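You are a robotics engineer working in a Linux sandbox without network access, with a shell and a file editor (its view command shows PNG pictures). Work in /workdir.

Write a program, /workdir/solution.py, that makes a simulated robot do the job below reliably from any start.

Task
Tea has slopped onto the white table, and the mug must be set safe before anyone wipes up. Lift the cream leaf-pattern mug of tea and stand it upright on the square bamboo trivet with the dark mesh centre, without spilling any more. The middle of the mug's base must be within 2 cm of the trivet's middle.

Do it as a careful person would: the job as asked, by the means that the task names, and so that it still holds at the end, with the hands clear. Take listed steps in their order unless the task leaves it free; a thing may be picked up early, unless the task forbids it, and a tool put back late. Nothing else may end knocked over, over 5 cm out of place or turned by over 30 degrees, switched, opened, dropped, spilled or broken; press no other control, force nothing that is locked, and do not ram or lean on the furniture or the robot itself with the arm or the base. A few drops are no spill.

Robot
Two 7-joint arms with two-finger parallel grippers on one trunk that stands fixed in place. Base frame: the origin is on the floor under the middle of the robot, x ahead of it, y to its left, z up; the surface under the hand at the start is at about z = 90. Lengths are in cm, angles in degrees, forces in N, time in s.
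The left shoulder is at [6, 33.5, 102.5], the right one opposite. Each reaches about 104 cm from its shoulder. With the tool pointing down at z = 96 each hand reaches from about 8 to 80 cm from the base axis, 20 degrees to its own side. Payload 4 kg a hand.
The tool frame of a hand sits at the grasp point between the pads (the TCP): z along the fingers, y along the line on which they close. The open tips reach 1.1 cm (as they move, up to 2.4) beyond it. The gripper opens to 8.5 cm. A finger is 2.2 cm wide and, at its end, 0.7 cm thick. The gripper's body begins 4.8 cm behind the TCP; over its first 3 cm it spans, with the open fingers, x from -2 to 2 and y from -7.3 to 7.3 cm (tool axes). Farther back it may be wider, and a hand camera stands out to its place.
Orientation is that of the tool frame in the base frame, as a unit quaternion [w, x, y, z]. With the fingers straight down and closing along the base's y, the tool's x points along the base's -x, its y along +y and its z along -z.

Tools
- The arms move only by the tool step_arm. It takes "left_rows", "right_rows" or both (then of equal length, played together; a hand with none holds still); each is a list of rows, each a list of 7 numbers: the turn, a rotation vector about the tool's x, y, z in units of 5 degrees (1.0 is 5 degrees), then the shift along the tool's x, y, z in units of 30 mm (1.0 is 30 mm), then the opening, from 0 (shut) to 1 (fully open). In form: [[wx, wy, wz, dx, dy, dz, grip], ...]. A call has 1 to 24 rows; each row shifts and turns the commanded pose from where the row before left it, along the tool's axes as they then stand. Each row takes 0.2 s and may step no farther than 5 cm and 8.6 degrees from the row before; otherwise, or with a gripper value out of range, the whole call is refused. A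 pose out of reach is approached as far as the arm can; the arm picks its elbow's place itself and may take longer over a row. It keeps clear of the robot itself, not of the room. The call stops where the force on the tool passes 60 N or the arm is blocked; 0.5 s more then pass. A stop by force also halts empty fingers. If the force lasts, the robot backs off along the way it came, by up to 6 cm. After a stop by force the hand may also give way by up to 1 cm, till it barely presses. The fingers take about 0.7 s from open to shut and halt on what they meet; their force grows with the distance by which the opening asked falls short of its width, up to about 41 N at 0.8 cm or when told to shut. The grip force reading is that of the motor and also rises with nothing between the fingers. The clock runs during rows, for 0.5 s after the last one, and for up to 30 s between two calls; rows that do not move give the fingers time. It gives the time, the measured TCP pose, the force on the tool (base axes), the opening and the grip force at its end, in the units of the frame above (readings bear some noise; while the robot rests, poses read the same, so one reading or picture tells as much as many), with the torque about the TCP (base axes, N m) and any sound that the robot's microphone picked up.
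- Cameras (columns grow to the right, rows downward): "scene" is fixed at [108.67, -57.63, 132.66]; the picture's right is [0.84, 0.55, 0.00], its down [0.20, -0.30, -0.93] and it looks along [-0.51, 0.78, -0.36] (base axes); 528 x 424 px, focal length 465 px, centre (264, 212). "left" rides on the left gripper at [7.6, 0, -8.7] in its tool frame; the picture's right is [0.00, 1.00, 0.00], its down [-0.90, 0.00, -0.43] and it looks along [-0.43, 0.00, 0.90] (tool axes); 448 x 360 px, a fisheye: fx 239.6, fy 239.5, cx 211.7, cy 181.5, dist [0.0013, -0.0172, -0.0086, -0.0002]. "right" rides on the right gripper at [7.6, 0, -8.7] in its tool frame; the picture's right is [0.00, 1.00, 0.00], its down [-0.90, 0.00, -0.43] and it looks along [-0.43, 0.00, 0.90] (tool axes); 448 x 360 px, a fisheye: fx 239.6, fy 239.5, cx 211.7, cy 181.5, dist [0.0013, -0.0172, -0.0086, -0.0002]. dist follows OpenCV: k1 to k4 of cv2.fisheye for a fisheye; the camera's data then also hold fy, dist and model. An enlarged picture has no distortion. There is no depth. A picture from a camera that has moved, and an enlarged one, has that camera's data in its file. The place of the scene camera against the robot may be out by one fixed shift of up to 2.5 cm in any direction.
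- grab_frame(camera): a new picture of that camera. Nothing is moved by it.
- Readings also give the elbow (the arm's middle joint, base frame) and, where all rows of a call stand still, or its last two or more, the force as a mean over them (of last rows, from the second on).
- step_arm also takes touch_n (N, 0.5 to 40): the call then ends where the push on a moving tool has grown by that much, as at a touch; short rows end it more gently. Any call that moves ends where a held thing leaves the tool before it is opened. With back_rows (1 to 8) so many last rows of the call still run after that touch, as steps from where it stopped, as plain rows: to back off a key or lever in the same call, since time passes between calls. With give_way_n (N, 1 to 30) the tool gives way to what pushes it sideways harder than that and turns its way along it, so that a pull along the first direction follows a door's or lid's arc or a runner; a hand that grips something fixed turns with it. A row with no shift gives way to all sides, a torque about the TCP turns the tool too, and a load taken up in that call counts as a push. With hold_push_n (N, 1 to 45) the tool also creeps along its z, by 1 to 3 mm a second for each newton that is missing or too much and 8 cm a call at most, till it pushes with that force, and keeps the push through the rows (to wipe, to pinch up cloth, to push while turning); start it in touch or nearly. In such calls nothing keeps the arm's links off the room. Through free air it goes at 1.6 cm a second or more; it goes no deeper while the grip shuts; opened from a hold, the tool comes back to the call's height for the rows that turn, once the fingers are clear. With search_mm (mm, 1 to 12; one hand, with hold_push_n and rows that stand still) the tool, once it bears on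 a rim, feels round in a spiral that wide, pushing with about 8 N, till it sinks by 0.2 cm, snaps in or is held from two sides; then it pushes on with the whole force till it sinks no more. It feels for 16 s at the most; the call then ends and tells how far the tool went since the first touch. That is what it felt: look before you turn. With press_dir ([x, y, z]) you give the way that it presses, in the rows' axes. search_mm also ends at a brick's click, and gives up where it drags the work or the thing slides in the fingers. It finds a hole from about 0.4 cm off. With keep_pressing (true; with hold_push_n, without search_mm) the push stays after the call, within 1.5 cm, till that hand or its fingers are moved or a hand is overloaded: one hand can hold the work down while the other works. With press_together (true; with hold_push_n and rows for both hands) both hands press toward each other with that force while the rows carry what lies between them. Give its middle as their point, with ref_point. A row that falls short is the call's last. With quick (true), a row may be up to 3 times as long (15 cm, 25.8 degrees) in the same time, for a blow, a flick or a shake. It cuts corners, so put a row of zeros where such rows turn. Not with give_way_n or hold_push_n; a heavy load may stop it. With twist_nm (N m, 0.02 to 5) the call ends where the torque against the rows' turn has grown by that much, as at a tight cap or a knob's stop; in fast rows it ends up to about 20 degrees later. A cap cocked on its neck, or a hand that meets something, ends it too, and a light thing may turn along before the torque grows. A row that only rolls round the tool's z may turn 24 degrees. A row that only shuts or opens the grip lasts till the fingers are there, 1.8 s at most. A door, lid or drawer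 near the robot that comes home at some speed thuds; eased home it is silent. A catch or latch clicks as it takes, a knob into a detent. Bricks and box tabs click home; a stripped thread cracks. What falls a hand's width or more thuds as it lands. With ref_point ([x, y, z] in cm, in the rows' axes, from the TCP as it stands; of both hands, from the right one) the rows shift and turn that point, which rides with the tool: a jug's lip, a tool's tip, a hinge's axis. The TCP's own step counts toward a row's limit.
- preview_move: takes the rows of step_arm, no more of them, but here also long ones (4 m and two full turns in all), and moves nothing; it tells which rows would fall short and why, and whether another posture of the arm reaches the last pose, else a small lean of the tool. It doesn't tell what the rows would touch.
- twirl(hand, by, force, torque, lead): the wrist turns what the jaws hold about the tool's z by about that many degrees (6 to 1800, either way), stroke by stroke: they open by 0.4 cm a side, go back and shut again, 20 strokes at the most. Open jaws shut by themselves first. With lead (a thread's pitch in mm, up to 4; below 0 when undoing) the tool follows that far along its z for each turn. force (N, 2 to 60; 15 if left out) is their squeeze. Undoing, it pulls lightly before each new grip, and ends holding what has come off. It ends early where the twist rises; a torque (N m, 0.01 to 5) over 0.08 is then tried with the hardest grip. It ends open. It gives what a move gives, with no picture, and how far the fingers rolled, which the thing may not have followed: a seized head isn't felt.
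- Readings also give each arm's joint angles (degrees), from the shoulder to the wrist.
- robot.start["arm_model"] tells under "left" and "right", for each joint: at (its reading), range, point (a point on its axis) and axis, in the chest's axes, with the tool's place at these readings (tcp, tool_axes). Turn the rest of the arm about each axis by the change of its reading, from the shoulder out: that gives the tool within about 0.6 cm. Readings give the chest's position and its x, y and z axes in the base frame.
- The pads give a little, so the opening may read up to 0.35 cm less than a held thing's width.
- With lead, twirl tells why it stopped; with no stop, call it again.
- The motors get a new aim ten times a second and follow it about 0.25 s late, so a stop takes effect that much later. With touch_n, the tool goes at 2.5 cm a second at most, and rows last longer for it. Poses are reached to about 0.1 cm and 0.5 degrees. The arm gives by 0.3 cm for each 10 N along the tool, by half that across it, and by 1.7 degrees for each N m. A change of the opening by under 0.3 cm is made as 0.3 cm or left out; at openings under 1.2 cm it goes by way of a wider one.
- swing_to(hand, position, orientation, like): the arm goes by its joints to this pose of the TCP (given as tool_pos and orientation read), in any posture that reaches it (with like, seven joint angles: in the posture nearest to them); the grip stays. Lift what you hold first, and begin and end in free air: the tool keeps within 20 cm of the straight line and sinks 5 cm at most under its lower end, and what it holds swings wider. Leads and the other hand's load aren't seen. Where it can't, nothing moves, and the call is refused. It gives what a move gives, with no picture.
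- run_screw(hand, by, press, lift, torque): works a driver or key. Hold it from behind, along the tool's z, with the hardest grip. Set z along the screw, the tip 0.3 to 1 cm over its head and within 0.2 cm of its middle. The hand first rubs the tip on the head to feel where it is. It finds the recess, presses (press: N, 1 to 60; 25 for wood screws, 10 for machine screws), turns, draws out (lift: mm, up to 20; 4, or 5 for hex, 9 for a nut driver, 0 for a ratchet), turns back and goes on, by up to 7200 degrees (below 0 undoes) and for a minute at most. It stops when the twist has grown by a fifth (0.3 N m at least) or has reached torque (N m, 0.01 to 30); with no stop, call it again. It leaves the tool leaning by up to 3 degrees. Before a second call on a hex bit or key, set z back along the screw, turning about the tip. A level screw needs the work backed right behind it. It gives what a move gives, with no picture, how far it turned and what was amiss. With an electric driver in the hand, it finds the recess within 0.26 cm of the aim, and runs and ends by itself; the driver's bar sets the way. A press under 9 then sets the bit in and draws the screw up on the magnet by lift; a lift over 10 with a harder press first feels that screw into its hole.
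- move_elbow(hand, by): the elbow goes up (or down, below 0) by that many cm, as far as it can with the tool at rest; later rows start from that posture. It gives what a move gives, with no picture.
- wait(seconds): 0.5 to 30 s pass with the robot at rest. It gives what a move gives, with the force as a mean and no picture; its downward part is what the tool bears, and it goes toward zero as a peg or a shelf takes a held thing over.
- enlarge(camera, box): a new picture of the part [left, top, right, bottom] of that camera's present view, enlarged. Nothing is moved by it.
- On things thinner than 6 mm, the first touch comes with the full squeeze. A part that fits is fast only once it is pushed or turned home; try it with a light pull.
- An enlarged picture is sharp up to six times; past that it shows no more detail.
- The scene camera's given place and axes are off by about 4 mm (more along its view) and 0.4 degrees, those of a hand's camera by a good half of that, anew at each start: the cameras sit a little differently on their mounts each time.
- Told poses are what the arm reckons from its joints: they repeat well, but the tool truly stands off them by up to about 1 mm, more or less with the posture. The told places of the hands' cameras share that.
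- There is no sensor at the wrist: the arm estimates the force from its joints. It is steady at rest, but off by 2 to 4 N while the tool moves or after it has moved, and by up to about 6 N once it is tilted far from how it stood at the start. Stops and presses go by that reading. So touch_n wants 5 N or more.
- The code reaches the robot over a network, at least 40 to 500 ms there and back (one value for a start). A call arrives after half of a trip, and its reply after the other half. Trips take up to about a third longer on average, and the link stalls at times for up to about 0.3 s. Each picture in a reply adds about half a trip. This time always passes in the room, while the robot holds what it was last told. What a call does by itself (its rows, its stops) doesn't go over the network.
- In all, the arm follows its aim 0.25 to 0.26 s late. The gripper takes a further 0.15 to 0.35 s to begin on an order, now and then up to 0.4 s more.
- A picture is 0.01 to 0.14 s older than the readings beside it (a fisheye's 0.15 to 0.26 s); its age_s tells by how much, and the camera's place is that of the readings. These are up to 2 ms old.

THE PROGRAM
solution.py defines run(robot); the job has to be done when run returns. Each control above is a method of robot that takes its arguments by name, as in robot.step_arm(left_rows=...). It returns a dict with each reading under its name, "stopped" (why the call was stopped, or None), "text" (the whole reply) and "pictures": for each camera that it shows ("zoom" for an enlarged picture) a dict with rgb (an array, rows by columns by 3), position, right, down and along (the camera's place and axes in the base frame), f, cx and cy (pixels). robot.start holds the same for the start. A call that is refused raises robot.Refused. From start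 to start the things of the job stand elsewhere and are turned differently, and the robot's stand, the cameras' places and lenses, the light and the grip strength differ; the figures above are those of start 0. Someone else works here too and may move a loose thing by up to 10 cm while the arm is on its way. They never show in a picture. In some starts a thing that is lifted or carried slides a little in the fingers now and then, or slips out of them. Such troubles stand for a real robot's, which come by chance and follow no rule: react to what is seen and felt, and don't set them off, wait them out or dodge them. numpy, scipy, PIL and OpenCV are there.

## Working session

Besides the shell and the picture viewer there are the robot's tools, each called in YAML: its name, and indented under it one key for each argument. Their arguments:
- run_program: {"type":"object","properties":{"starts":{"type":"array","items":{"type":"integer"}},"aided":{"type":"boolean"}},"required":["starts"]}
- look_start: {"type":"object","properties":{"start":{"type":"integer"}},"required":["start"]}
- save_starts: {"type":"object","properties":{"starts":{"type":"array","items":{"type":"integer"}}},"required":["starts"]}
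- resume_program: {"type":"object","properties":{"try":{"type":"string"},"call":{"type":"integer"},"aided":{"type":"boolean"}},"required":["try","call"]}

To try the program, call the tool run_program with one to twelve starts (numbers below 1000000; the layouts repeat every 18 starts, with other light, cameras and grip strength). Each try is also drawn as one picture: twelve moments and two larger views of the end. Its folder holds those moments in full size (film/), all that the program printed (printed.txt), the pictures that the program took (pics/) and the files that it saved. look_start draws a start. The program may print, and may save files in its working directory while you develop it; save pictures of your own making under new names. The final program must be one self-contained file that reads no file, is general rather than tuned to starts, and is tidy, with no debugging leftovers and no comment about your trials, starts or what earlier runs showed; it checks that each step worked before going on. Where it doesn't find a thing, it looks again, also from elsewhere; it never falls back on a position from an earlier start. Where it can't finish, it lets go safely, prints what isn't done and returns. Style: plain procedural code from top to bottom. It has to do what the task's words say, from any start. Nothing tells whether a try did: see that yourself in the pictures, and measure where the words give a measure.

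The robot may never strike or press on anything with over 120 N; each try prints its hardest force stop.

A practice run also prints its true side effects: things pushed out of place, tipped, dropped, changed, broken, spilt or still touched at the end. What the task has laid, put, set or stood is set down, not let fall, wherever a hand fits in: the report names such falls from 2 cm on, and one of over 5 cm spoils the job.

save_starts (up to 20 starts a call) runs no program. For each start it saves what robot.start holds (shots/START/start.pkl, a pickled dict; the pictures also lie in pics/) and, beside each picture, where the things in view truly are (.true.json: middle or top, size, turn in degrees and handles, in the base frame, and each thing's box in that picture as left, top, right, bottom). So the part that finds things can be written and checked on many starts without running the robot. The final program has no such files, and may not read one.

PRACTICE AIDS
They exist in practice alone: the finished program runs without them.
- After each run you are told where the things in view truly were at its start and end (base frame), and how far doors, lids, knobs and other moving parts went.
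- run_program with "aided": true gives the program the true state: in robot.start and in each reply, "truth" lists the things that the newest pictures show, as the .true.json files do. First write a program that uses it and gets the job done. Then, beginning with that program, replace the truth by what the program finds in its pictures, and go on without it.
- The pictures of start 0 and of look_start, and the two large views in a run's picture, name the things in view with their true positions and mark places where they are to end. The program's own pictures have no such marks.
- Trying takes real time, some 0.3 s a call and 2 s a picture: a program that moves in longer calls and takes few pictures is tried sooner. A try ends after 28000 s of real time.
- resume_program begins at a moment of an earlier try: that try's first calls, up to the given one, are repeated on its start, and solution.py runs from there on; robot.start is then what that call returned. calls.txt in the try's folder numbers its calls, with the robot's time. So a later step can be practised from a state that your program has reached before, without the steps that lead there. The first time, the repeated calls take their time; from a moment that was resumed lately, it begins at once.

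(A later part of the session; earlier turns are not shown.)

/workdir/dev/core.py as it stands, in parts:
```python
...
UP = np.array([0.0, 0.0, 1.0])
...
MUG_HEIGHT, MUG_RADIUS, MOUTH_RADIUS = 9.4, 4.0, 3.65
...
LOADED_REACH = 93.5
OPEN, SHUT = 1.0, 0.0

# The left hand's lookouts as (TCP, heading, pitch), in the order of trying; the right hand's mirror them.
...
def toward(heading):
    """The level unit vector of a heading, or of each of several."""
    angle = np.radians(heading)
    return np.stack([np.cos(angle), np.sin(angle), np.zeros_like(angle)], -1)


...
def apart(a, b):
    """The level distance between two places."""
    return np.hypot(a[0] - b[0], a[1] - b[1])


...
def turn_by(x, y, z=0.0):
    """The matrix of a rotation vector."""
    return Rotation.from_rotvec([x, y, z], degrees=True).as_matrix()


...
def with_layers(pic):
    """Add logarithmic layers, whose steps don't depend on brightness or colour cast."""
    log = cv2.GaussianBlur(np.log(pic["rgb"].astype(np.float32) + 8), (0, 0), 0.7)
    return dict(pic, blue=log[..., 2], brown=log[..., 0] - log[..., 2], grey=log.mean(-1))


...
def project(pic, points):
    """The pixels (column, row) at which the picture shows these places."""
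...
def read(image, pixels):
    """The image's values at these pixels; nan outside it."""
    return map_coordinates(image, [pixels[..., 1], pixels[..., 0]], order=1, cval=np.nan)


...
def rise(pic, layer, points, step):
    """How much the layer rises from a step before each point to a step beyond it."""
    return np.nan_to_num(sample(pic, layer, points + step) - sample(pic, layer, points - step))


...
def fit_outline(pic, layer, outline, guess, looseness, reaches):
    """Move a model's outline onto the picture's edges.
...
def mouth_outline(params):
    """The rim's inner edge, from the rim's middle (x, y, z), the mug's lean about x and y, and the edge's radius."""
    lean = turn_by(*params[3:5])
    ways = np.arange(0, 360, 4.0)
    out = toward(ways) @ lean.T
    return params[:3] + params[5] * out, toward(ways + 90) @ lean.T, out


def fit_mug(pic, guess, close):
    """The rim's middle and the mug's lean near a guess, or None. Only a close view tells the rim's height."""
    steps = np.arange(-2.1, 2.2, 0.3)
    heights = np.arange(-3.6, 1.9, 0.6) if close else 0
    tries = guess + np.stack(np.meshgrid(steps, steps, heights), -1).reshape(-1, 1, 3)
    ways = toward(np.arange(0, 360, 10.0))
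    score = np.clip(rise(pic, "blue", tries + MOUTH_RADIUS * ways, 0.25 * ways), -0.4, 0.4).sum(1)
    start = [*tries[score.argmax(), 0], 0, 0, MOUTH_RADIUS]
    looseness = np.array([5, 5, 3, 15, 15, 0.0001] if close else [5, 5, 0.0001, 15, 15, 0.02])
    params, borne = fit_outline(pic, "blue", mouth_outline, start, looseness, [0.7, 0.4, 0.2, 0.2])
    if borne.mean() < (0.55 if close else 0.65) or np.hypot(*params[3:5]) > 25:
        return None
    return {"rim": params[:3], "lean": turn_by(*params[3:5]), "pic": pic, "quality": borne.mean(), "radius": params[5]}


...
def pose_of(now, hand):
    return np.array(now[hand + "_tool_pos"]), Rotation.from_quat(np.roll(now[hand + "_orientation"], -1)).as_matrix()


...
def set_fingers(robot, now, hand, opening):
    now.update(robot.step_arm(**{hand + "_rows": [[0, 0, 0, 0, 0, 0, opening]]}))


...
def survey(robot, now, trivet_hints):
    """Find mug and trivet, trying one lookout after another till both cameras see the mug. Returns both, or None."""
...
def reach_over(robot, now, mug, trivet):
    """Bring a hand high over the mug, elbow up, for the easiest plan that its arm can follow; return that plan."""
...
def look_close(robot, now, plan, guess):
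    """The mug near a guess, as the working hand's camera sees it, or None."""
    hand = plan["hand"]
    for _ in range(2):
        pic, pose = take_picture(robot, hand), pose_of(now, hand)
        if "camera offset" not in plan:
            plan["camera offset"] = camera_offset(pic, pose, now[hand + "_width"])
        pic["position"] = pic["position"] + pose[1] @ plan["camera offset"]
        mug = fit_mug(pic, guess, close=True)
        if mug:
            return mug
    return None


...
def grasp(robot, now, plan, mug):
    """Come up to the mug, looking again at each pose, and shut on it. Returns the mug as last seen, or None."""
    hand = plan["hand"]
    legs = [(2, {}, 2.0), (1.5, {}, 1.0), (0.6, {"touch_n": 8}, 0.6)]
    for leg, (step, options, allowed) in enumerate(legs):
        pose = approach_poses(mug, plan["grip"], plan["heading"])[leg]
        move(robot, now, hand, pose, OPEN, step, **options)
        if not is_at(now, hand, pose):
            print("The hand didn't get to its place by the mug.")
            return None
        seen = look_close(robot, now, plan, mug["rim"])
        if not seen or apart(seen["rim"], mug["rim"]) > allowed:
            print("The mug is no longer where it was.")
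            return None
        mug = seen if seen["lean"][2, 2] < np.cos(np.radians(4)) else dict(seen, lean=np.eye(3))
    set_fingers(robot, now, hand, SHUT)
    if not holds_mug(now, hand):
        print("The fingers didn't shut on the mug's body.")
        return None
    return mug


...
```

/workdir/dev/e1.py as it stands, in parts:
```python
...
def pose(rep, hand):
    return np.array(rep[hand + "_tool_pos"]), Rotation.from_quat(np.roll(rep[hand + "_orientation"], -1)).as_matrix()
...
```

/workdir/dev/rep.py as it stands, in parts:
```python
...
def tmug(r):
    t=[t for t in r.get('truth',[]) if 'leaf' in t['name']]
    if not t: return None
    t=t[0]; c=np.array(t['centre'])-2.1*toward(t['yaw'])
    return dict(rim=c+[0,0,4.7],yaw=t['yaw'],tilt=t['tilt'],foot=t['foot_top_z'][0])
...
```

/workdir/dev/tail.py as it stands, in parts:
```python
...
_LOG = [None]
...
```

```bash
cd /workdir && python3 - <<'E'
p='dev/core.py'; s=open(p).read()
def rep(a,b):
    global s
    assert s.count(a)==1,(s.count(a),a)
    s=s.replace(a,b)
rep('''legs = [(2, {}, 2.0), (1.5, {}, 1.0), (0.6, {"touch_n": 8}, 0.6)]''','''legs = [(2, {}, 2.0), (0.6, {"touch_n": 14}, 1.0), (0.6, {"touch_n": 8}, 0.6)]''')
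open(p,'w').write(s)
E
cat > dev/inj_drop.py <<'E'

# ---- test only: let the mug slide down once, at a given distance from the trivet
_move = move
_state = {'done': False}
def move(robot, now, hand, pose, opening, step, **options):
    T = {}
    for e in _LOG[0]:
        for t in e[2].get('truth', []):
            if 'leaf' in t['name']: T['m'] = np.array(t['centre']) - 2.1 * toward(t['yaw'])
            if 'trivet' in t['name'] and 'top' in t: T['g'] = np.array(t['top'])
    if opening == SHUT and not _state['done'] and options.get('touch_n') == 14:
        at = [11.0, 9.0, 7.5, 6.0][int(abs(robot.start['left_tool_pos'][0]) * 100) % 4]
        d = apart(T['m'], T['g']); here, axes = pose_of(now, hand); go = apart(here, pose[0])
        if go > 0.5 and d - go < at:
            _state['done'] = True
            share = np.clip((d - at) / go, 0, 1)
            _move(robot, now, hand, (here + share * (pose[0] - here), axes), opening, step)
            print('TEST drop at', at)
            set_fingers(robot, now, hand, 1.0); set_fingers(robot, now, hand, SHUT)
    return _move(robot, now, hand, pose, opening, step, **options)
E
cat dev/core.py dev/tail.py dev/inj_drop.py > solution.py
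```

```text
(no output)
```

run_program:
  starts: [129,131,136,141,143,154]
  aided: true

```text
start 129: the program ran to its end; ended at 148 s after 91 calls; force stops 0; side effects: none; picture: runs/011_start129/film.png
truly, at the start (base frame, cm): leaf pattern mug middle [58.9, -32.1, 94.7], turned 57.0 degrees; bamboo trivet top [88.1, -4.9, 90.9], turned 168.0 degrees
truly, at the end (base frame, cm): leaf pattern mug middle [90.6, -4.4, 95.6], turned 42.0 degrees; bamboo trivet top [88.7, -4.7, 90.9], turned 167.0 degrees
TEST drop at 11.0
Done: the mug stands 1.1 cm from the trivet's middle.

start 131: the program ran to its end; ended at 130 s after 82 calls; force stops 0; side effects: none; picture: runs/011_start131/film.png
truly, at the start (base frame, cm): leaf pattern mug middle [55.8, -15.6, 94.7], turned 57.0 degrees; bamboo trivet top [83.2, -20.1, 90.9], turned 34.0 degrees; paper napkin middle [68.5, -47.7, 91.2], its own corners [[68.9, -35.7, 91.1], [56.7, -45.3, 91.2], [68.2, -59.7, 91.0], [80.3, -50.1, 91.2]], 100% lying open; paper napkin middle [68.8, -47.8, 91.5], its own corners [[68.8, -36.3, 93.2], [57.0, -45.7, 91.4], [68.8, -59.8, 91.4], [80.6, -49.8, 91.5]], 100% lying open; paper napkin middle [68.7, -47.6, 90.8], its own corners [[68.9, -35.6, 90.8], [56.9, -45.4, 90.8], [68.6, -59.6, 90.7], [80.5, -49.8, 90.8]], 100% lying open; paper napkin middle [69.1, -47.8, 91.3], its own corners [[69.0, -35.8, 91.3], [57.3, -46.0, 91.3], [69.3, -59.9, 91.2], [81.0, -49.7, 91.3]], 100% lying open; paper napkin middle [68.7, -47.4, 90.3], its own corners [[69.0, -35.4, 90.3], [56.9, -45.2, 90.3], [68.5, -59.4, 90.1], [80.6, -49.7, 90.3]], 100% lying open; paper napkin middle [69.1, -47.9, 91.0], its own corners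 [[69.1, -35.9, 91.0], [57.3, -45.8, 91.0], [69.1, -59.9, 90.9], [81.0, -50.0, 91.0]], 100% lying open; paper napkin middle [68.8, -47.9, 90.4], its own corners [[69.1, -35.9, 90.4], [57.0, -45.5, 90.4], [68.4, -59.9, 90.2], [80.6, -50.3, 90.4]], 100% lying open; paper napkin middle [68.9, -47.8, 90.5], its own corners [[69.0, -35.8, 90.5], [57.1, -45.7, 90.5], [68.9, -59.9, 90.4], [80.8, -50.0, 90.5]], 100% lying open; paper napkin middle [68.8, -47.6, 90.1], its own corners [[68.5, -35.5, 90.1], [56.9, -45.8, 90.0], [69.1, -59.6, 89.9], [80.7, -49.3, 90.1]], 100% lying open; paper napkin middle [69.1, -47.6, 90.2], its own corners [[68.9, -35.6, 90.2], [57.2, -45.8, 90.1], [69.3, -59.7, 90.0], [81.0, -49.5, 90.2]], 100% lying open
truly, at the end (base frame, cm): leaf pattern mug middle [87.2, -18.9, 95.6], turned 16.0 degrees; bamboo trivet top [85.6, -19.9, 90.9], turned 32.0 degrees
TEST drop at 6.0
Done: the mug stands 0.5 cm from the trivet's middle.

start 136: the program ran to its end; ended at 142 s after 112 calls; force stops 0; side effects: none; picture: runs/011_start136/film.png
truly, at the start (base frame, cm): leaf pattern mug middle [49.0, -14.2, 94.7], turned 57.0 degrees; bamboo trivet top [71.7, 5.2, 90.9], turned -44.0 degrees; bamboo trivet middle [71.6, 5.2, 90.4], turned -40.0 degrees
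truly, at the end (base frame, cm): leaf pattern mug middle [73.6, 7.2, 95.6], turned 35.0 degrees; bamboo trivet top [72.3, 5.8, 90.9], turned -45.0 degrees
TEST drop at 11.0
The mug has slid in the fingers; setting it down for a new grip.
Done: the mug stands 0.2 cm from the trivet's middle.

start 141: the program ran to its end; ended at 109 s after 83 calls; force stops 0; side effects: none; picture: runs/011_start141/film.png
truly, at the start (base frame, cm): leaf pattern mug middle [69.5, -13.8, 94.7], turned 57.0 degrees; bamboo trivet top [93.8, 5.8, 90.9], turned -42.0 degrees
truly, at the end (base frame, cm): leaf pattern mug middle [95.7, 7.6, 95.6], turned 43.0 degrees; bamboo trivet top [94.4, 6.4, 90.9], turned -42.0 degrees
TEST drop at 9.0
Done: the mug stands 0.2 cm from the trivet's middle.

start 143: the program ran to its end; ended at 110 s after 92 calls; force stops 0; side effects: trivet was pushed out of place; picture: runs/011_start143/film.png
truly, at the start (base frame, cm): leaf pattern mug middle [72.5, 7.7, 94.7], turned 57.0 degrees; bamboo trivet top [86.8, 24.5, 90.9], turned 10.0 degrees
truly, at the end (base frame, cm): leaf pattern mug middle [93.7, 34.1, 95.6], turned 56.0 degrees; bamboo trivet top [93.2, 33.0, 90.9], turned 11.0 degrees
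TEST drop at 6.0
Done: the mug stands 0.9 cm from the trivet's middle.

start 154: the program ran to its end; ended at 181 s after 112 calls; force stops 0; side effects: spilled 1 ml, and the words allow no drop; picture: runs/011_start154/film.png
truly, at the start (base frame, cm): leaf pattern mug middle [49.0, -14.2, 94.7], turned 57.0 degrees; bamboo trivet top [71.7, 5.2, 90.9], turned -44.0 degrees; bamboo trivet middle [71.6, 5.2, 90.4], turned -40.0 degrees; paper napkin middle [65.0, -44.2, 91.2], its own corners [[65.3, -32.1, 91.1], [53.2, -41.8, 91.2], [64.6, -56.2, 91.0], [76.8, -46.6, 91.2]], 100% lying open; paper napkin middle [65.3, -44.3, 91.5], its own corners [[65.2, -32.8, 93.2], [53.4, -42.2, 91.4], [65.3, -56.3, 91.4], [77.1, -46.3, 91.5]], 100% lying open; paper napkin middle [65.2, -44.0, 90.8], its own corners [[65.3, -32.0, 90.8], [53.3, -41.9, 90.8], [65.0, -56.1, 90.7], [77.0, -46.2, 90.8]], 100% lying open; paper napkin middle [65.6, -44.3, 91.3], its own corners [[65.4, -32.3, 91.3], [53.7, -42.4, 91.3], [65.8, -56.3, 91.2], [77.5, -46.2, 91.3]], 100% lying open; paper napkin middle [65.2, -43.9, 90.3], its own corners [[65.4, -31.9, 90.3], [53.4, -41.6, 90.3], [65.0, -55.9, 90.1], [77.0, -46.1, 90.3]], 100% lying open; paper napkin middle [65.2, -44.4, 90.4], its own corners [[65.6, -32.3, 90.4], [53.4, -42.0, 90.4], [64.9, -56.4, 90.2], [77.0, -46.7, 90.4]], 100% lying open; paper napkin middle [65.4, -44.3, 90.5], its own corners [[65.5, -32.3, 90.5], [53.5, -42.2, 90.5], [65.3, -56.3, 90.4], [77.2, -46.4, 90.5]], 100% lying open; paper napkin middle [65.3, -44.0, 90.1], its own corners [[65.0, -32.0, 90.1], [53.4, -42.3, 90.0], [65.6, -56.1, 89.9], [77.2, -45.8, 90.1]], 100% lying open; paper napkin middle [65.5, -44.1, 90.2], its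 own corners [[65.3, -32.1, 90.2], [53.6, -42.3, 90.1], [65.7, -56.1, 90.0], [77.4, -45.9, 90.2]], 100% lying open
truly, at the end (base frame, cm): leaf pattern mug middle [72.0, 7.7, 95.6], turned 76.0 degrees; bamboo trivet top [71.8, 5.4, 90.9], turned -45.0 degrees
TEST drop at 11.0
The mug has slid in the fingers; setting it down for a new grip.
Done: the mug stands 0.2 cm from the trivet's middle.
```

```bash
cd /workdir && python3 dev/rep.py '011_*' | cut -c1-200 | uniq -c;  python3 dev/rep.py '011_start143' v | cut -c1-200 | grep -v grab_frame | grep -v enlarge | sed -n 22,90p
```

```text
      1 011_start129 t=144.9 elbow>=123 stops=2
      1   survey mug err [ 0.3 -0.1  0.0] handle err 3 trivet err [ 0.3 -0.2] true miss 41.9
      1   plan right (20, 3.0, 0, 54) hd 46->29 to [88.4 -5.1 90.9] True
      1       trivet [ 0.7 -0.4]
      1   !! slid to depth 0.9 tilt 12 foot 89.6 to trivet 12.0 w 8.51 stop=
      1   !! slid to depth 1.0 tilt 13 foot 89.5 to trivet 12.1 w 8.12 stop=
      1   !! slid to depth 1.0 tilt 12 foot 89.5 to trivet 12.0 w 8.12 stop=
      1       look [-0.1 -0.3 -0.7] tilt 9.7 q 0.63
      1   !! trivet moved [0.3 0.2 0.0] in step_arm t=96.0 mug [ 79.6 -13.1 100.4]
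      1   !! slid to depth 0.8 tilt 12 foot 92.4 to trivet 8.3 w 8.12 stop=
      1       look [-0.2  1.0 -0.6] tilt 13.2 q 0.61
      1       trivet [0.5 1.4]
      1   !! slid to depth 1.1 tilt 14 foot 92.4 to trivet 5.5 w 8.12 stop=
      1       look [-0.5 -0.4 -0.7] tilt 11.6 q 0.72
      2       trivet [0.5 1.5]
      1   !! slid to depth 0.9 tilt 13 foot 89.8 to trivet 0.8 w 8.12 stop=
      1       look [-0.3  0.9  0.5] tilt 0.7 q 0.69
      1       trivet [0.2 1.5]
      1   !! slid to depth 0.9 tilt 13 foot 89.8 to trivet 0.9 w 8.12 stop=stopped in row 13 (right hand): the force on the tool changed by as mu
      1   !! slid to depth 0.8 tilt 13 foot 89.8 to trivet 0.8 w 8.12 stop=stopped in row 8 (right hand): the force on the tool changed by as muc
      1   !! mug moved [-0.2 -1.6 -0.3] yaw 58.0->42.0 in step_arm t=133.3 tcp=[83.95, -4.6, 104.4]
      1   survey mug err [ 0.2 -0.2  0.0] handle err 6 trivet err [ 0.4 -0.2] true miss 1.2
      1 011_start131 t=127.0 elbow>=129 stops=3
      1   survey mug err [ 0.2 -0.4  0.0] handle err 0 trivet err [ 0.4 -0.6] true miss 28.7
      1   plan right (20, 3.0, 0, 54) hd 70->29 to [ 83.6 -20.7  90.9] True
      1       look [ 0.1  0.4 -0.3] tilt 0.8 q 1.00
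      2       trivet [ 1.0 -1.3]
      1   !! slid to depth 1.0 tilt 0 foot 90.9 to trivet 6.0 w 8.53 stop=
      1   !! trivet moved [ 2.1 -0.1  0.0] in step_arm t=93.9 mug [ 77.1 -19.7 100.3]
      1   !! trivet moved [0.4 0.1 0.0] in step_arm t=99.2 mug [ 79.3 -19.6 100.3]
      1       trivet [-0.5  0.6]
      1   survey mug err [ 0.4 -0.4  0.0] handle err 8 trivet err [ 0.2 -0.4] true miss 0.6
      1 011_start136 t=140.6 elbow>=130 stops=4
      1   survey mug err [ 0.0 -0.5  0.0] handle err 0 trivet err [ 0.0 -0.4] true miss 31.9
      1   plan right (20, 3.0, 0, 54) hd 70->50 to [71.7  4.8 90.9] True
      1       trivet [ 0.3 -0.8]
      1   !! slid to depth -0.2 tilt 0 foot 90.0 to trivet 12.1 w 8.51 stop=
      1   !! trivet moved [0.4 0.2 0.0] in step_arm t=62.8 mug [63.1 -2.8 99.4]
      1       look [ 0.4  0.5 -0.1] tilt 6.1 q 0.79
      1   survey mug err [ 0.2 -0.4  0.0] handle err 5 trivet err [ 0.1 -0.4] true miss 11.9
      1   plan right (32, 2.6, 0, 54) hd 39->40 to [72.3  5.3 90.9] True
      1   survey mug err [ 0.1 -0.3  0.0] handle err 10 trivet err [-0.2 -0.3] true miss 0.5
      1 011_start141 t=107.6 elbow>=117 stops=2
      1   survey mug err [-0.2 -0.1  0.0] handle err 3 trivet err [-0.4 -0.2] true miss 33.2
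      1   plan left (20, 3.0, 0, 54) hd 6->-8 to [93.4  5.6 90.9] True
      1   !! slid to depth 0.8 tilt 3 foot 90.6 to trivet 9.5 w 8.53 stop=
      1   !! trivet moved [0.4 0.1 0.0] in step_arm t=72.3 mug [ 86.2   0.3 100.3]
      1   !! trivet moved [0.4 0.4 0.0] in step_arm t=76.8 mug [ 86.7   0.6 100.3]
      1   survey mug err [-0.3 -0.1  0.0] handle err 5 trivet err [-0.6 -0.2] true miss 0.3
      1 011_start143 t=108.0 elbow>=117 stops=2
      1   survey mug err [0.5 0.0 0.0] handle err 3 trivet err [ 0.8 -0.1] true miss 24.1
      1   plan left (20, 3.0, 0, 54) hd 6->4 to [87.6 24.4 90.9] True
      1   !! slid to depth 2.5 tilt 1 foot 92.5 to trivet 14.5 w 7.96 stop=
      1   !! slid to depth 0.8 tilt 0 foot 90.9 to trivet 5.7 w 8.51 stop=
      1   !! trivet moved [1.1 1.0 0.0] in step_arm t=65.7 mug [ 83.4  19.8 100.3]
      1   !! trivet moved [2.1 2.9 0.0] in step_arm t=69.5 mug [ 84.6  21.0 100.3]
      1   !! trivet moved [1.4 2.0 0.0] in step_arm t=73.3 mug [ 86.8  24.0 100.3]
      1   !! trivet moved [1.4 2.4 0.0] in step_arm t=77.1 mug [ 89.0  27.2 100.5]
      1   !! slid to depth 0.1 tilt 0 foot 90.9 to trivet 3.5 w 8.03 stop=
      1   !! trivet moved [0.3 0.2 0.0] in step_arm t=80.7 mug [ 90.8  30.0 100.3]
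      1   survey mug err [ 0.3 -0.1  0.0] handle err 7 trivet err [0.1 0.0] true miss 0.9
      1 011_start154 t=177.7 elbow>=129 stops=4
      1   survey mug err [ 0.1 -0.2  0.0] handle err 0 trivet err [-0.1 -0.4] true miss 31.9
      1   plan right (20, 3.0, 0, 54) hd 70->50 to [71.6  4.8 90.9] True
      1   !! slid to depth 0.0 tilt 0 foot 90.0 to trivet 12.7 w 8.52 stop=
      1       look [ 0.4  0.6 -0.3] tilt 6.7 q 0.67
      1       trivet [0.1 0.7]
      1   survey mug err [-0.0 -0.3  0.0] handle err 2 trivet err [-0.1 -0.4] true miss 12.3
      1   plan right (20, 3.0, 0, 54) hd 66->50 to [71.7  5.0 90.9] True
      1       look [ 0.1  0.3 -0.4] tilt 0.7 q 1.00
      1   survey mug err [ 0.0 -0.4  0.0] handle err 5 trivet err [-0.1 -0.2] true miss 0.4
      trivet [ 0.3 -0.2]
    step_arm t=54.0 [80.1 16.2 99.9] F[-2.1 -4.5 -4.6] w7.96 mug[ 79.9  16.1 102.4] tilt 1 
      look [ 0.3  0.1 -0.1] tilt 0.1 q 1.00
      trivet [ 0.2 -0.3]
    step_arm t=58.0 [ 82.3  18.9 100.0] F[-1.0 -2.9 -4.7] w7.96 mug[ 82.2  18.8 102.5] tilt 1 
      look [ 0.2  0.1 -0.1] tilt 0.2 q 1.00
      trivet [-0.0 -0.3]
    step_arm t=60.6 [83.1 19.9 99.4] F[-0.7 -4.4 -4.7] w7.96 mug[ 83.0  19.8 101.9] tilt 1 
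  !! slid to depth 0.8 tilt 0 foot 90.9 to trivet 5.7 w 8.51 stop=
    step_arm t=61.6 [83.2 19.9 99.5] F[-0.3 -4.0  0.0] w8.51 mug[ 83.3  19.9 100.3] tilt 0 
    step_arm t=63.3 [83.2 19.9 99.4] F[-1.6 -2.3  1.3] w8.1 mug[ 83.4  19.8 100.3] tilt 0 
  !! trivet moved [1.1 1.0 0.0] in step_arm t=65.7 mug [ 83.4  19.8 100.3]
    step_arm t=65.7 [84.4 21.1 99.4] F[-2.9 -6.8 12.7] w8.07 mug[ 84.6  21.0 100.3] tilt 0 
      look [ 0.2  0.1 -0.1] tilt 1.0 q 1.00
      trivet [-0.1 -0.3]
  !! trivet moved [2.1 2.9 0.0] in step_arm t=69.5 mug [ 84.6  21.0 100.3]
    step_arm t=69.5 [86.7 24.2 99.4] F[-1.6 -6.7  3.6] w8.07 mug[ 86.8  24.0 100.3] tilt 1 
      look [ 0.2  0.2 -0.0] tilt 0.4 q 1.00
      trivet [-0.1 -0.4]
  !! trivet moved [1.4 2.0 0.0] in step_arm t=73.3 mug [ 86.8  24.0 100.3]
    step_arm t=73.3 [88.9 27.3 99.6] F[-0.8 -4.2 -4.3] w8.07 mug[ 89.0  27.2 100.5] tilt 1 
      look [0.3 0.1 0.0] tilt 0.4 q 1.00
      trivet [-0.1 -0.3]
  !! trivet moved [1.4 2.4 0.0] in step_arm t=77.1 mug [ 89.0  27.2 100.5]
  !! slid to depth 0.1 tilt 0 foot 90.9 to trivet 3.5 w 8.03 stop=
    step_arm t=77.1 [ 90.9  30.1 100.2] F[-0.2 -5.8  1.6] w8.03 mug[ 90.8  30.0 100.3] tilt 0 
      look [ 0.2  0.1 -0.1] tilt 0.8 q 1.00
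      trivet [-0.1 -0.2]
  !! trivet moved [0.3 0.2 0.0] in step_arm t=80.7 mug [ 90.8  30.0 100.3]
    step_arm t=80.7 [ 92.7  32.6 100.8] F[ 1.2 -2.4 -3.4] w8.03 mug[ 92.5  32.5 100.9] tilt 1 
      look [ 0.3  0.1 -0.0] tilt 0.3 q 1.00
      trivet [-0.4 -0.4]
    step_arm t=85.8 [ 92.7  32.6 100.2] F[-0.3 -3.1  0.6] w8.03 mug[ 92.5  32.5 100.3] tilt 1 stopped in row 15 (left hand): the force on the tool changed by as much as was a
    step_arm t=88.7 [ 92.6  32.5 100.1] F[-0.3 -3.5  1.0] w8.03 mug[ 92.5  32.4 100.3] tilt 1 stopped in row 11 (left hand): the force on the tool changed by as much as was a
    step_arm t=89.7 [ 92.7  32.6 100.2] F[ 0.5 -3.1  1.7] w8.51 mug[ 92.5  32.4 100.3] tilt 0 
    step_arm t=93.5 [ 85.0  32.1 103.6] F[ 1.4 -2.9 -2.4] w8.51 mug[ 92.5  32.4 100.3] tilt 0 
    step_arm t=96.3 [ 84.9  32.1 120.0] F[ 0.0 -2.1  1.7] w8.51 mug[ 92.5  32.4 100.3] tilt 0 
    swing_to t=108.0 [ 40.0  43.0 135.0] F[ 0.7 -1.4  0.7] w8.51 mug[ 92.5  32.4 100.3] tilt 0 
  survey mug err [ 0.3 -0.1  0.0] handle err 7 trivet err [0.1 0.0] true miss 0.9
```

```bash
cd /workdir && python3 dev/rep.py '011_start154' v | cut -c1-200 | grep -v grab_frame | grep -v enlarge | sed -n 20,75p
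```

```text
      look [ 0.2  0.3 -0.1] tilt 0.2 q 1.00
      trivet [0.0 0.3]
    step_arm t=68.4 [61.4 -4.0 99.2] F[-0.1  2.6 -1.7] w8.16 mug[ 61.3  -4.1 102.6] tilt 1 
      look [ 0.1  0.3 -0.2] tilt 0.3 q 0.99
      trivet [0.0 0.3]
    step_arm t=73.3 [63.6 -2.0 99.2] F[-0.2  3.1 -0.8] w8.16 mug[ 63.5  -2.1 102.6] tilt 1 
  !! slid to depth 0.0 tilt 0 foot 90.0 to trivet 12.7 w 8.52 stop=
    step_arm t=74.8 [63.6 -2.0 99.4] F[-0.3  4.4  4.2] w8.52 mug[62.6 -3.4 99.4] tilt 0 
    step_arm t=76.8 [63.5 -2.0 99.3] F[-0.3  4.0  4.9] w8.16 mug[62.7 -3.5 99.4] tilt 0 
    step_arm t=78.7 [63.9 -1.8 99.3] F[-1.6  0.6  8.8] w8.16 mug[63.0 -3.2 99.4] tilt 0 
      look [ 0.4  0.6 -0.3] tilt 6.7 q 0.67
      trivet [0.1 0.7]
    step_arm t=83.6 [63.9 -1.8 99.3] F[-0.2  3.6  5.3] w8.16 mug[63.0 -3.2 99.4] tilt 0 stopped in row 10 (right hand): the force on the tool changed by as much as was 
    step_arm t=86.1 [63.9 -1.8 99.3] F[0.6 1.8 3.9] w8.16 mug[63.0 -3.2 99.4] tilt 0 stopped in row 8 (right hand): the force on the tool changed by as much as was a
    step_arm t=87.3 [63.8 -1.7 99.3] F[0.8 3.1 4.6] w8.52 mug[63.0 -3.2 99.4] tilt 0 
    step_arm t=91.3 [ 59.5  -8.3 102.2] F[1.5 3.4 4.2] w8.52 mug[63.0 -3.2 99.4] tilt 0 
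    step_arm t=94.6 [ 59.6  -8.3 120.1] F[1.1 3.5 3.0] w8.52 mug[63.0 -3.2 99.4] tilt 0 
    swing_to t=99.1 [ 40.0 -43.0 135.0] F[0.7 3.6 3.0] w8.52 mug[63.0 -3.2 99.4] tilt 0 
  survey mug err [-0.0 -0.3  0.0] handle err 2 trivet err [-0.1 -0.4] true miss 12.3
    swing_to t=107.3 [ 59.0 -12.6 120.4] F[0.4 2.9 2.7] w8.52 mug[63.0 -3.2 99.4] tilt 0 
    move_elbow t=109.4 [ 59.0 -12.6 120.4] F[0.8 2.5 3.7] w8.52 mug[63.0 -3.2 99.4] tilt 0 
  plan right (20, 3.0, 0, 54) hd 66->50 to [71.7  5.0 90.9] True
    step_arm t=113.0 [ 59.0 -12.6 108.4] F[1.2 3.9 3.9] w8.52 mug[63.0 -3.2 99.4] tilt 0 
      look [ 0.1  0.3 -0.4] tilt 0.7 q 1.00
    step_arm t=119.3 [ 59.8 -10.4  99.4] F[1.5 2.9 4.7] w8.52 mug[63.0 -3.2 99.4] tilt 0 
    step_arm t=120.9 [ 59.8 -10.3  98.9] F[1.4 3.5 4.1] w8.52 mug[63.0 -3.2 99.4] tilt 0 
      look [ 0.1  0.3 -0.3] tilt 0.5 q 0.99
    step_arm t=127.2 [63.0 -3.0 96.2] F[0.4 1.7 5.0] w8.52 mug[63.0 -3.2 99.4] tilt 0 
    step_arm t=128.2 [63.0 -3.0 96.2] F[0.7 1.7 4.9] w8.52 mug[63.0 -3.2 99.4] tilt 0 
      look [ 0.1  0.3 -0.2] tilt 0.5 q 0.98
    step_arm t=131.0 [63.1 -2.9 96.2] F[0.2 3.3 3.4] w7.95 mug[63.0 -3.1 99.4] tilt 0 
    step_arm t=134.0 [63.1 -2.9 99.3] F[ 1.4  3.1 -2.3] w7.95 mug[ 63.1  -3.1 102.5] tilt 0 
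      look [ 0.2  0.3 -0.2] tilt 0.4 q 0.98
      trivet [0.0 0.3]
    step_arm t=139.3 [65.6 -0.5 99.5] F[-0.1  2.7 -1.8] w7.95 mug[ 65.6  -0.6 102.6] tilt 0 
      look [ 0.1  0.3 -0.1] tilt 0.0 q 1.00
      trivet [0.1 0.4]
    step_arm t=144.6 [68.0  2.1 99.4] F[ 0.4  3.9 -1.6] w7.95 mug[ 68.0   1.9 102.6] tilt 1 
      look [ 0.2  0.3 -0.2] tilt 0.2 q 1.00
      trivet [-0.1  0.6]
    step_arm t=150.0 [70.3  4.6 97.9] F[ 1.3  2.4 -2.1] w7.95 mug[ 70.4   4.4 100.8] tilt 0 
      look [ 0.1  0.3 -0.2] tilt 0.2 q 0.99
      trivet [-0.1  0.6]
    step_arm t=155.8 [71.5  5.8 98.2] F[ 1.6  2.1 -2.1] w7.95 mug[ 71.5   5.7 101.1] tilt 0 
      look [ 0.2  0.3 -0.2] tilt 0.2 q 0.99
      trivet [-0.2  0.6]
    step_arm t=161.5 [71.5  5.8 97.4] F[1.3 3.5 3.5] w7.95 mug[ 71.5   5.7 100.3] tilt 0 stopped in row 13 (right hand): the force on the tool changed by as much as was 
    step_arm t=163.9 [71.5  5.8 97.4] F[1.6 4.1 3.8] w7.95 mug[ 71.5   5.7 100.3] tilt 0 stopped in row 8 (right hand): the force on the tool changed by as much as was a
    step_arm t=165.2 [71.6  5.8 97.5] F[0.0 2.0 4.9] w8.52 mug[ 71.5   5.7 100.3] tilt 0 
    step_arm t=169.2 [ 66.5  -0.3 100.3] F[1.8 3.7 4.4] w8.52 mug[ 71.5   5.7 100.3] tilt 0 
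    step_arm t=172.6 [ 66.4  -0.2 120.0] F[2.3 2.7 2.6] w8.52 mug[ 71.5   5.7 100.3] tilt 0 
    swing_to t=177.7 [ 40.0 -43.1 135.0] F[0.3 3.8 4.3] w8.52 mug[ 71.5   5.7 100.3] tilt 0 
  survey mug err [ 0.0 -0.4  0.0] handle err 5 trivet err [-0.1 -0.2] true miss 0.4
```

```bash
cd /workdir && cat > dev/closeset.py <<'E'
import pickle,sys,glob,numpy as np,cv2
sys.path.insert(0,'/workdir/dev')
from core import *
from rep import tmug,ttri
def collect(pats):
    out=[]
    for d in sorted(sum([glob.glob('/workdir/runs/'+a) for a in pats],[])):
        L=pickle.load(open(d+'/log.pkl','rb')); m=None; off=np.zeros(3); now={}; pic=None; ins=False; prev=None
        for name,kw,r in L:
            m=tmug(r) or m
            if 't' in r: now=r
            if name=='<camera_offset': off=r['result']
            if name=='>look_close': ins=True
            if name=='grab_frame' and ins: pic=r['pictures'][kw['camera']]; hand=kw['camera']; mm=m
            if name=='<look_close':
                ins=False; pose=pose_of(now,hand)
                p=dict(pic,position=pic['position']+pose[1]@off)
                out.append(dict(run=d.split('/')[-1],t=now['t'],pic=p,true=mm,pose=pose,got=r['result'],width=now[hand+'_width']))
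    return out
if __name__=='__main__':
    C=collect(sys.argv[1:]); pickle.dump(C,open('/tmp/close.pkl','wb')); print(len(C))
    ims=[]
    for c in C:
        g=c['got']
        if not g or g['quality']<0.85 or np.linalg.norm(g['rim']-c['true']['rim'])>0.7:
            print(c['run'],c['t'],c['true'],g and (g['rim'].round(1),g['quality'],Rotation.from_matrix(g['lean']).as_rotvec(degrees=True).round()))
            im=c['pic']['rgb'].copy()
            if g:
                for q in project(c['pic'],mouth_outline([*g['rim'],*Rotation.from_matrix(g['lean']).as_rotvec(degrees=True)[:2],3.65])[0]): cv2.circle(im,tuple(int(v) for v in q),1,(255,0,0),-1)
            ims.append(im[...,::-1])
    ims=(ims+[0*ims[0]]*8)[:8]
    cv2.imwrite('/tmp/a.png',np.vstack([np.hstack(ims[:4]),np.hstack(ims[4:])]))
E
python3 dev/closeset.py '008_*' '009_*' '010_*' '011_*'
```

```text
319
011_start129 89.7 {'rim': array([ 79.6, -13.1, 100.4]), 'yaw': 64.0, 'tilt': 12, 'foot': 89.5} (array([ 79.5, -13.4,  99.7]), np.float64(0.6333333333333333), array([10.0,  1.0,  0.0]))
011_start129 96.0 {'rim': array([ 82.2, -10.1, 102.8]), 'yaw': 63.0, 'tilt': 12, 'foot': 92.4} (array([ 82.1,  -9.0, 102.2]), np.float64(0.6111111111111112), array([-13.0,  -2.0,   0.0]))
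011_start129 103.1 {'rim': array([ 84.5,  -8.6, 103.3]), 'yaw': 62.0, 'tilt': 14, 'foot': 92.4} (array([ 84.0,  -9.0, 102.6]), np.float64(0.7222222222222222), array([ 8.0, -9.0,  0.0]))
011_start129 109.8 {'rim': array([ 87.5,  -5.1, 101.1]), 'yaw': 59.0, 'tilt': 2, 'foot': 91.5} (array([ 87.5,  -5.4, 101.4]), np.float64(0.7), array([14.0,  5.0,  0.0]))
011_start129 119.6 {'rim': array([ 89.2,  -4.0, 100.7]), 'yaw': 58.0, 'tilt': 13, 'foot': 89.8} (array([ 88.8,  -3.1, 101.2]), np.float64(0.6888888888888889), array([-0.0,  1.0,  0.0]))
011_start136 62.8 {'rim': array([63.6, -2.6, 99.4]), 'yaw': 34.0, 'tilt': 0, 'foot': 90.0} (array([64.0, -2.1, 99.3]), np.float64(0.7888888888888889), array([-4.0,  4.0,  0.0]))
011_start154 78.7 {'rim': array([63.0, -3.2, 99.4]), 'yaw': 91.0, 'tilt': 0, 'foot': 90.0} (array([63.4, -2.6, 99.1]), np.float64(0.6666666666666666), array([-5.0,  5.0,  0.0]))
```

View /tmp/a.png

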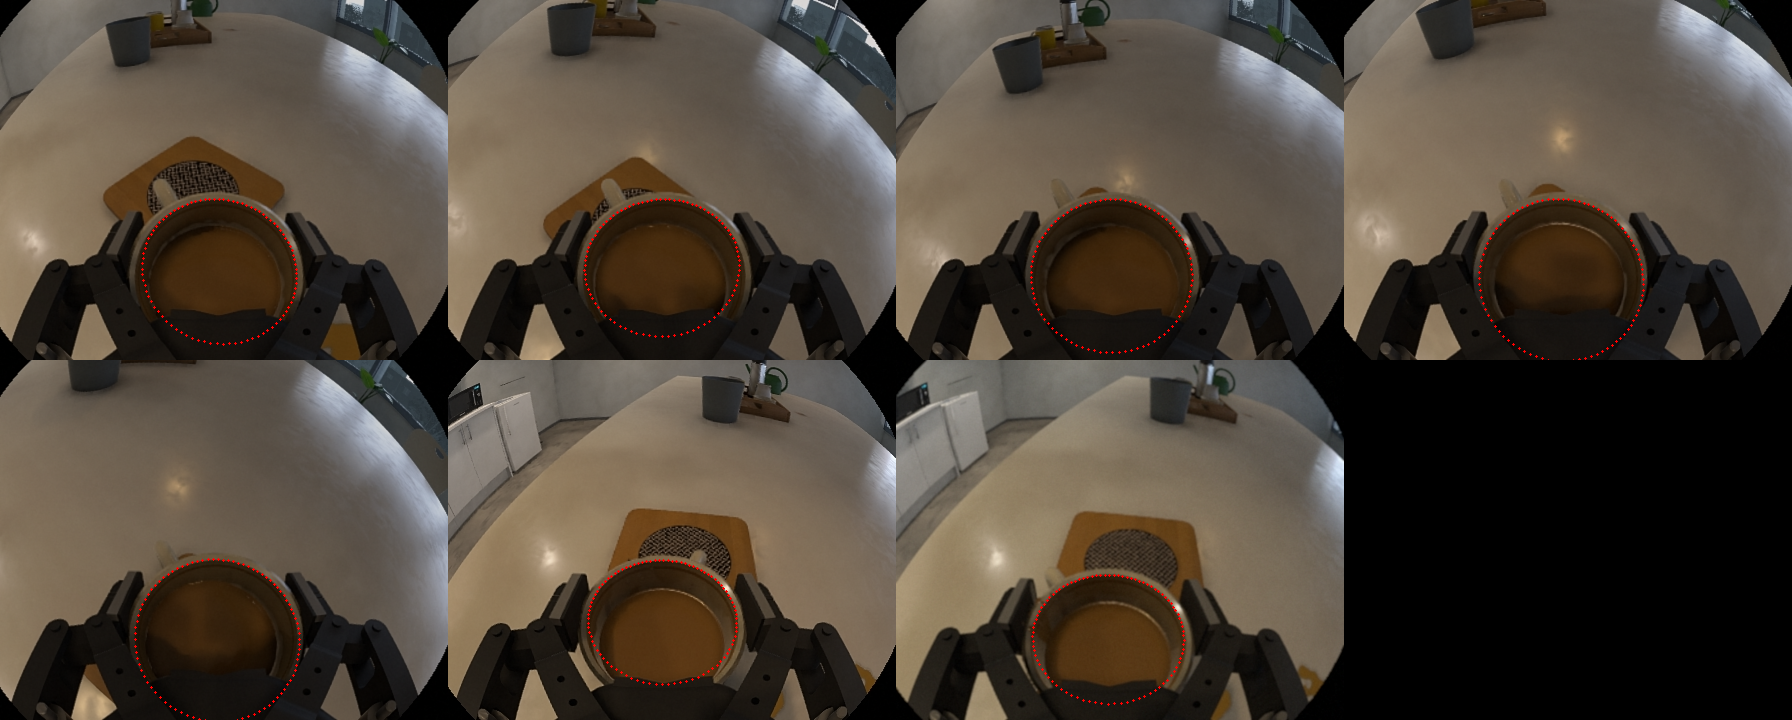

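```bash
cd /workdir && cat > dev/closefit.py <<'E'
import pickle,sys,numpy as np,cv2,time
sys.path.insert(0,'/workdir/dev')
from core import *
np.set_printoptions(precision=2,suppress=True,linewidth=220,floatmode='fixed')
C=pickle.load(open('/tmp/close.pkl','rb'))
def fit2(pic,guess,pose,mask=True,tips=(0,-12,12)):
    tcp,axes=pose
    if mask:
        row=int(project(pic,tcp+axes@[2.0,0,-4.8])[1]); pic=dict(pic,blue=pic['blue'].copy()); pic['blue'][row:]=np.nan
    steps=np.arange(-2.1,2.2,0.3); heights=np.arange(-3.6,1.9,0.6)
    tries=guess+np.stack(np.meshgrid(steps,steps,heights),-1).reshape(-1,1,3); res=[]
    for tip in tips:
        lean=tip*axes[:,1]
        ways=toward(np.arange(0,360,10.0))@turn_by(*lean[:2]).T
        score=np.clip(rise(pic,'blue',tries+MOUTH_RADIUS*ways,0.25*ways),-0.4,0.4).sum(1)
        p,b=fit_outline(pic,'blue',mouth_outline,[*tries[score.argmax(),0],*lean[:2],MOUTH_RADIUS],np.array([5,5,3,15,15,1e-4]),[0.7,0.4,0.2,0.2])
        res.append((b.mean(),p))
    return res,row
for c in C:
    g=c['got']
    if g['quality']<0.85 or c['true']['tilt']>2:
        pic=with_layers(c['pic']); res,row=fit2(pic,c['true']['rim']+[0.3,0.3,1.0],c['pose'])
        print(c['run'],c['t'],'tilt',c['true']['tilt'],'row',row)
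        for q,p in res: print('    ',f'{q:.2f}',p[:3]-c['true']['rim'],p[3:5],np.hypot(*p[3:5]).round(1))
ims=[c['pic']['rgb'][200:,100:330,::-1] for c in C[4:300:25]]
cv2.imwrite('/tmp/a.png',cv2.resize(np.vstack([np.hstack(ims[:4]),np.hstack(ims[4:8]),np.hstack(ims[8:12])]),None,fx=1.6,fy=1.6))
E
python3 dev/closefit.py
```

```text
008_start0 117.9 tilt 3 row 302
     0.91 [ 0.03  0.06 -0.09] [-0.60 -2.93] 3.0
     0.91 [ 0.03  0.06 -0.09] [-0.60 -2.90] 3.0
     0.91 [ 0.03  0.06 -0.09] [-0.56 -2.86] 2.9
010_start125 70.6 tilt 4 row 307
     0.87 [-0.17  0.23 -0.27] [ 0.45 -4.49] 4.5
     0.87 [-0.17  0.23 -0.27] [ 0.49 -4.53] 4.6
     0.87 [-0.17  0.23 -0.27] [ 0.45 -4.53] 4.5
011_start129 89.7 tilt 12 row 295
     0.61 [-0.63 -0.22 -0.55] [ 5.55 -8.66] 10.3
     0.61 [-0.62 -0.21 -0.54] [ 5.27 -8.44] 10.0
     0.60 [-0.70 -0.26 -0.54] [  6.56 -10.35] 12.3
011_start129 96.0 tilt 12 row 296
     0.61 [-0.76  0.59 -0.28] [ -3.74 -10.41] 11.1
     0.61 [-0.71  0.65 -0.28] [-5.36 -9.16] 10.6
     0.61 [-0.79  0.57 -0.27] [ -2.96 -10.98] 11.4
011_start129 103.1 tilt 14 row 295
     0.61 [-0.52 -0.47 -0.66] [ 9.60 -8.71] 13.0
     0.59 [-0.05  0.29 -0.97] [-4.56 -3.87] 6.0
     0.60 [-0.48 -0.41 -0.66] [ 7.65 -8.05] 11.1
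011_start129 109.8 tilt 2 row 294
     0.61 [ 0.09  0.13 -0.20] [2.07 0.01] 2.1
     0.61 [ 0.14  0.15 -0.20] [1.42 1.65] 2.2
     0.57 [-0.30 -0.00 -0.29] [  8.44 -19.25] 21.0
011_start129 119.6 tilt 13 row 295
     0.61 [-0.18  1.26 -0.03] [-11.99  -4.43] 12.8
     0.61 [-0.13  1.30 -0.03] [-13.19  -2.77] 13.5
     0.59 [-0.31  1.12  0.02] [-6.84 -7.94] 10.5
011_start136 62.8 tilt 0 row 300
     0.69 [ 0.12  0.13 -0.02] [ 0.75 -0.64] 1.0
     0.69 [ 0.12  0.14 -0.02] [ 0.64 -0.62] 0.9
     0.69 [ 0.12  0.13 -0.03] [ 0.80 -0.77] 1.1
011_start154 78.7 tilt 0 row 307
     0.62 [-0.04  0.19 -0.12] [ 0.48 -2.80] 2.8
     0.62 [-0.03  0.19 -0.12] [ 0.86 -2.46] 2.6
     0.62 [-0.06  0.17 -0.13] [ 1.23 -3.29] 3.5
```

View /tmp/a.png

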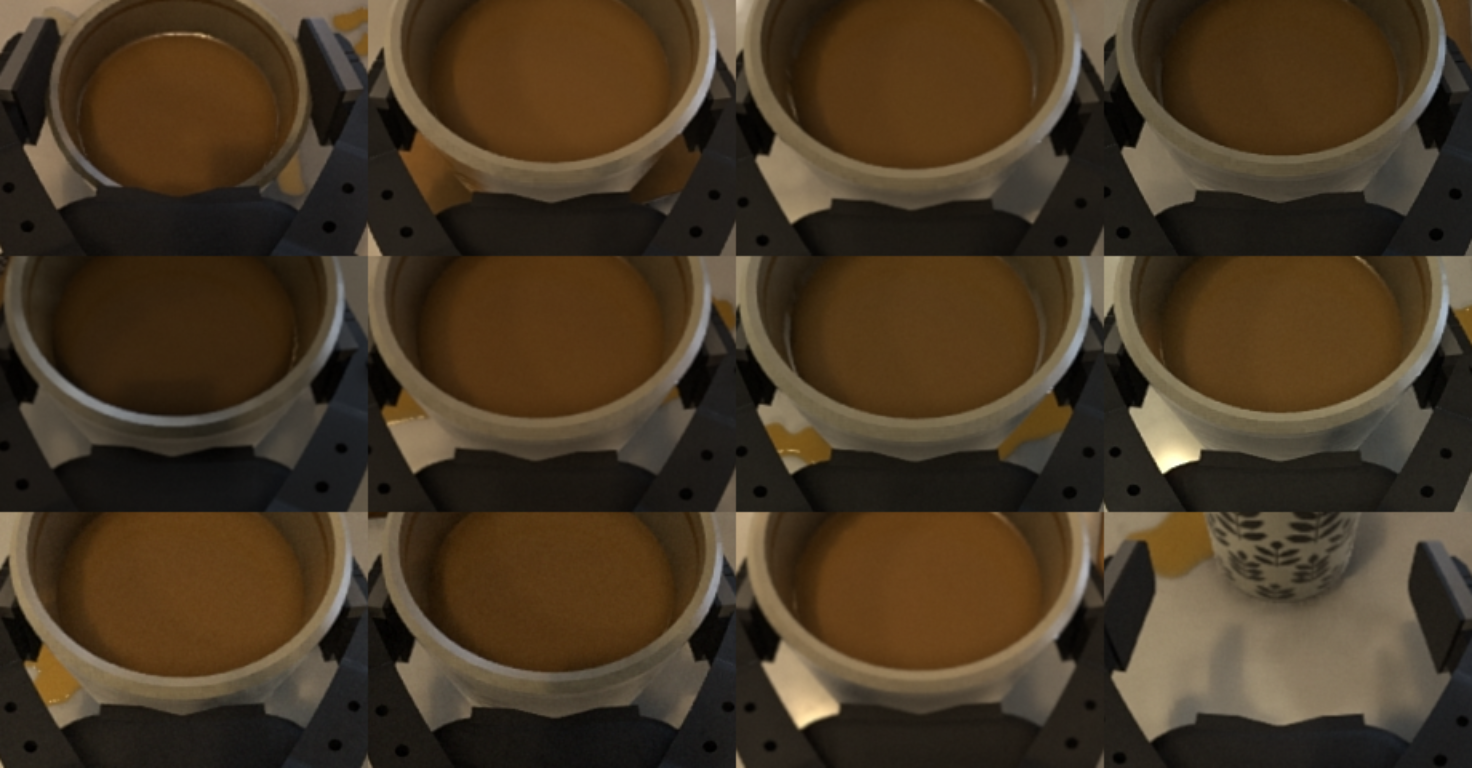

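```bash
cd /workdir && python3 - <<'E'
p='dev/core.py'; s=open(p).read()
def rep(a,b):
    global s
    assert s.count(a)==1,(s.count(a),a)
    s=s.replace(a,b)
rep('''        pic["position"] = pic["position"] + pose[1] @ plan["camera offset"]
''','''        pic["position"] = pic["position"] + pose[1] @ plan["camera offset"]
        pic["blue"][int(project(pic, pose[0] + pose[1] @ PALM_EDGE)[1]):] = np.nan
''')
rep('''OPEN, SHUT = 1.0, 0.0
''','''PALM_EDGE = np.array([2.0, 0.0, -5.2])
OPEN, SHUT = 1.0, 0.0
''')
rep('(0.55 if close else 0.65)','(0.5 if close else 0.65)')
open(p,'w').write(s)
E
python3 - <<'E'
import pickle,sys,numpy as np
sys.path.insert(0,'/workdir/dev')
from core import *
np.set_printoptions(precision=2,suppress=True,linewidth=220,floatmode='fixed')
C=pickle.load(open('/tmp/close.pkl','rb')); R=[]
for c in C[::3]+[c for c in C if c['got']['quality']<0.97]:
    pic=with_layers(c['pic']); pose=c['pose']; row=int(project(pic, pose[0] + pose[1] @ PALM_EDGE)[1]); pic['blue'][row:]=np.nan
    g=fit_mug(pic,c['true']['rim']+[0.3,0.3,0.5],True)
    R.append((row,g['quality'],np.degrees(np.arccos(g['lean'][2,2]))-c['true']['tilt']))
    if g['quality']<0.9: print(c['run'],c['t'],row,round(g['quality'],2),c['true']['tilt'],Rotation.from_matrix(g['lean']).as_rotvec(degrees=True),g['rim']-c['true']['rim'])
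R=np.array(R); print(R.min(0),R.max(0),R.mean(0))
E
cat > dev/inj_fall.py <<'E'

# ---- test only: let the mug fall on the flat table from a given height
def _run(robot):
    now = dict(robot.start)
    h = [3.0, 4.5, 6.0][int(abs(robot.start['left_tool_pos'][0]) * 100) % 3]
    mug, trivet = survey(robot, now, [])
    plan = reach_over(robot, now, mug, trivet); hand = plan['hand']
    mug = grasp(robot, now, plan, mug)
    tcp, axes = pose_of(now, hand)
    move(robot, now, hand, (tcp + (h + 0.15) * UP, axes), SHUT, 0.6)
    set_fingers(robot, now, hand, OPEN)
    robot.wait(seconds=2); robot.grab_frame(camera=hand)
    print('TEST fall from', h)
E
cat dev/core.py dev/tail.py dev/inj_fall.py > solution.py
```

```text
011_start129 96.0 307 0.66 12 [ -3.95 -10.79   0.00] [-0.77  0.60 -0.28]
011_start129 119.6 306 0.66 13 [-12.23  -3.90   0.00] [-0.17  1.27 -0.03]
011_start141 80.7 325 0.84 0 [ 0.23 -0.31  0.00] [ 0.24  0.02 -0.05]
008_start0 45.8 315 0.87 0 [ 0.16 -0.25  0.00] [ 0.17  0.13 -0.02]
010_start124 53.3 326 0.88 0 [ 0.51 -0.23  0.00] [ 0.06  0.15 -0.05]
011_start129 89.7 306 0.66 12 [ 5.16 -9.44  0.00] [-0.65 -0.21 -0.55]
011_start129 96.0 307 0.66 12 [ -3.95 -10.79   0.00] [-0.77  0.60 -0.28]
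011_start129 103.1 306 0.66 14 [ 8.04 -8.59  0.00] [-0.50 -0.42 -0.67]
011_start129 109.8 304 0.64 2 [2.06 0.28 0.00] [ 0.10  0.13 -0.20]
011_start129 119.6 306 0.66 13 [-12.23  -3.90   0.00] [-0.17  1.27 -0.03]
011_start136 62.8 312 0.71 0 [ 1.19 -0.72  0.00] [ 0.12  0.12 -0.03]
011_start141 72.3 326 0.83 0 [0.38 0.13 0.00] [ 0.22 -0.00 -0.07]
011_start141 76.8 325 0.84 0 [0.21 0.17 0.00] [ 0.23  0.10 -0.08]
011_start141 80.7 325 0.84 0 [ 0.23 -0.31  0.00] [ 0.24  0.02 -0.05]
011_start141 83.9 327 0.86 0 [-0.20 -0.40  0.00] [ 0.17  0.02 -0.08]
011_start154 78.7 319 0.67 0 [ 0.88 -2.68  0.00] [-0.04  0.18 -0.12]
[304.00   0.64  -2.23] [332.00   1.00   2.82] [317.98   0.96   0.10]
```

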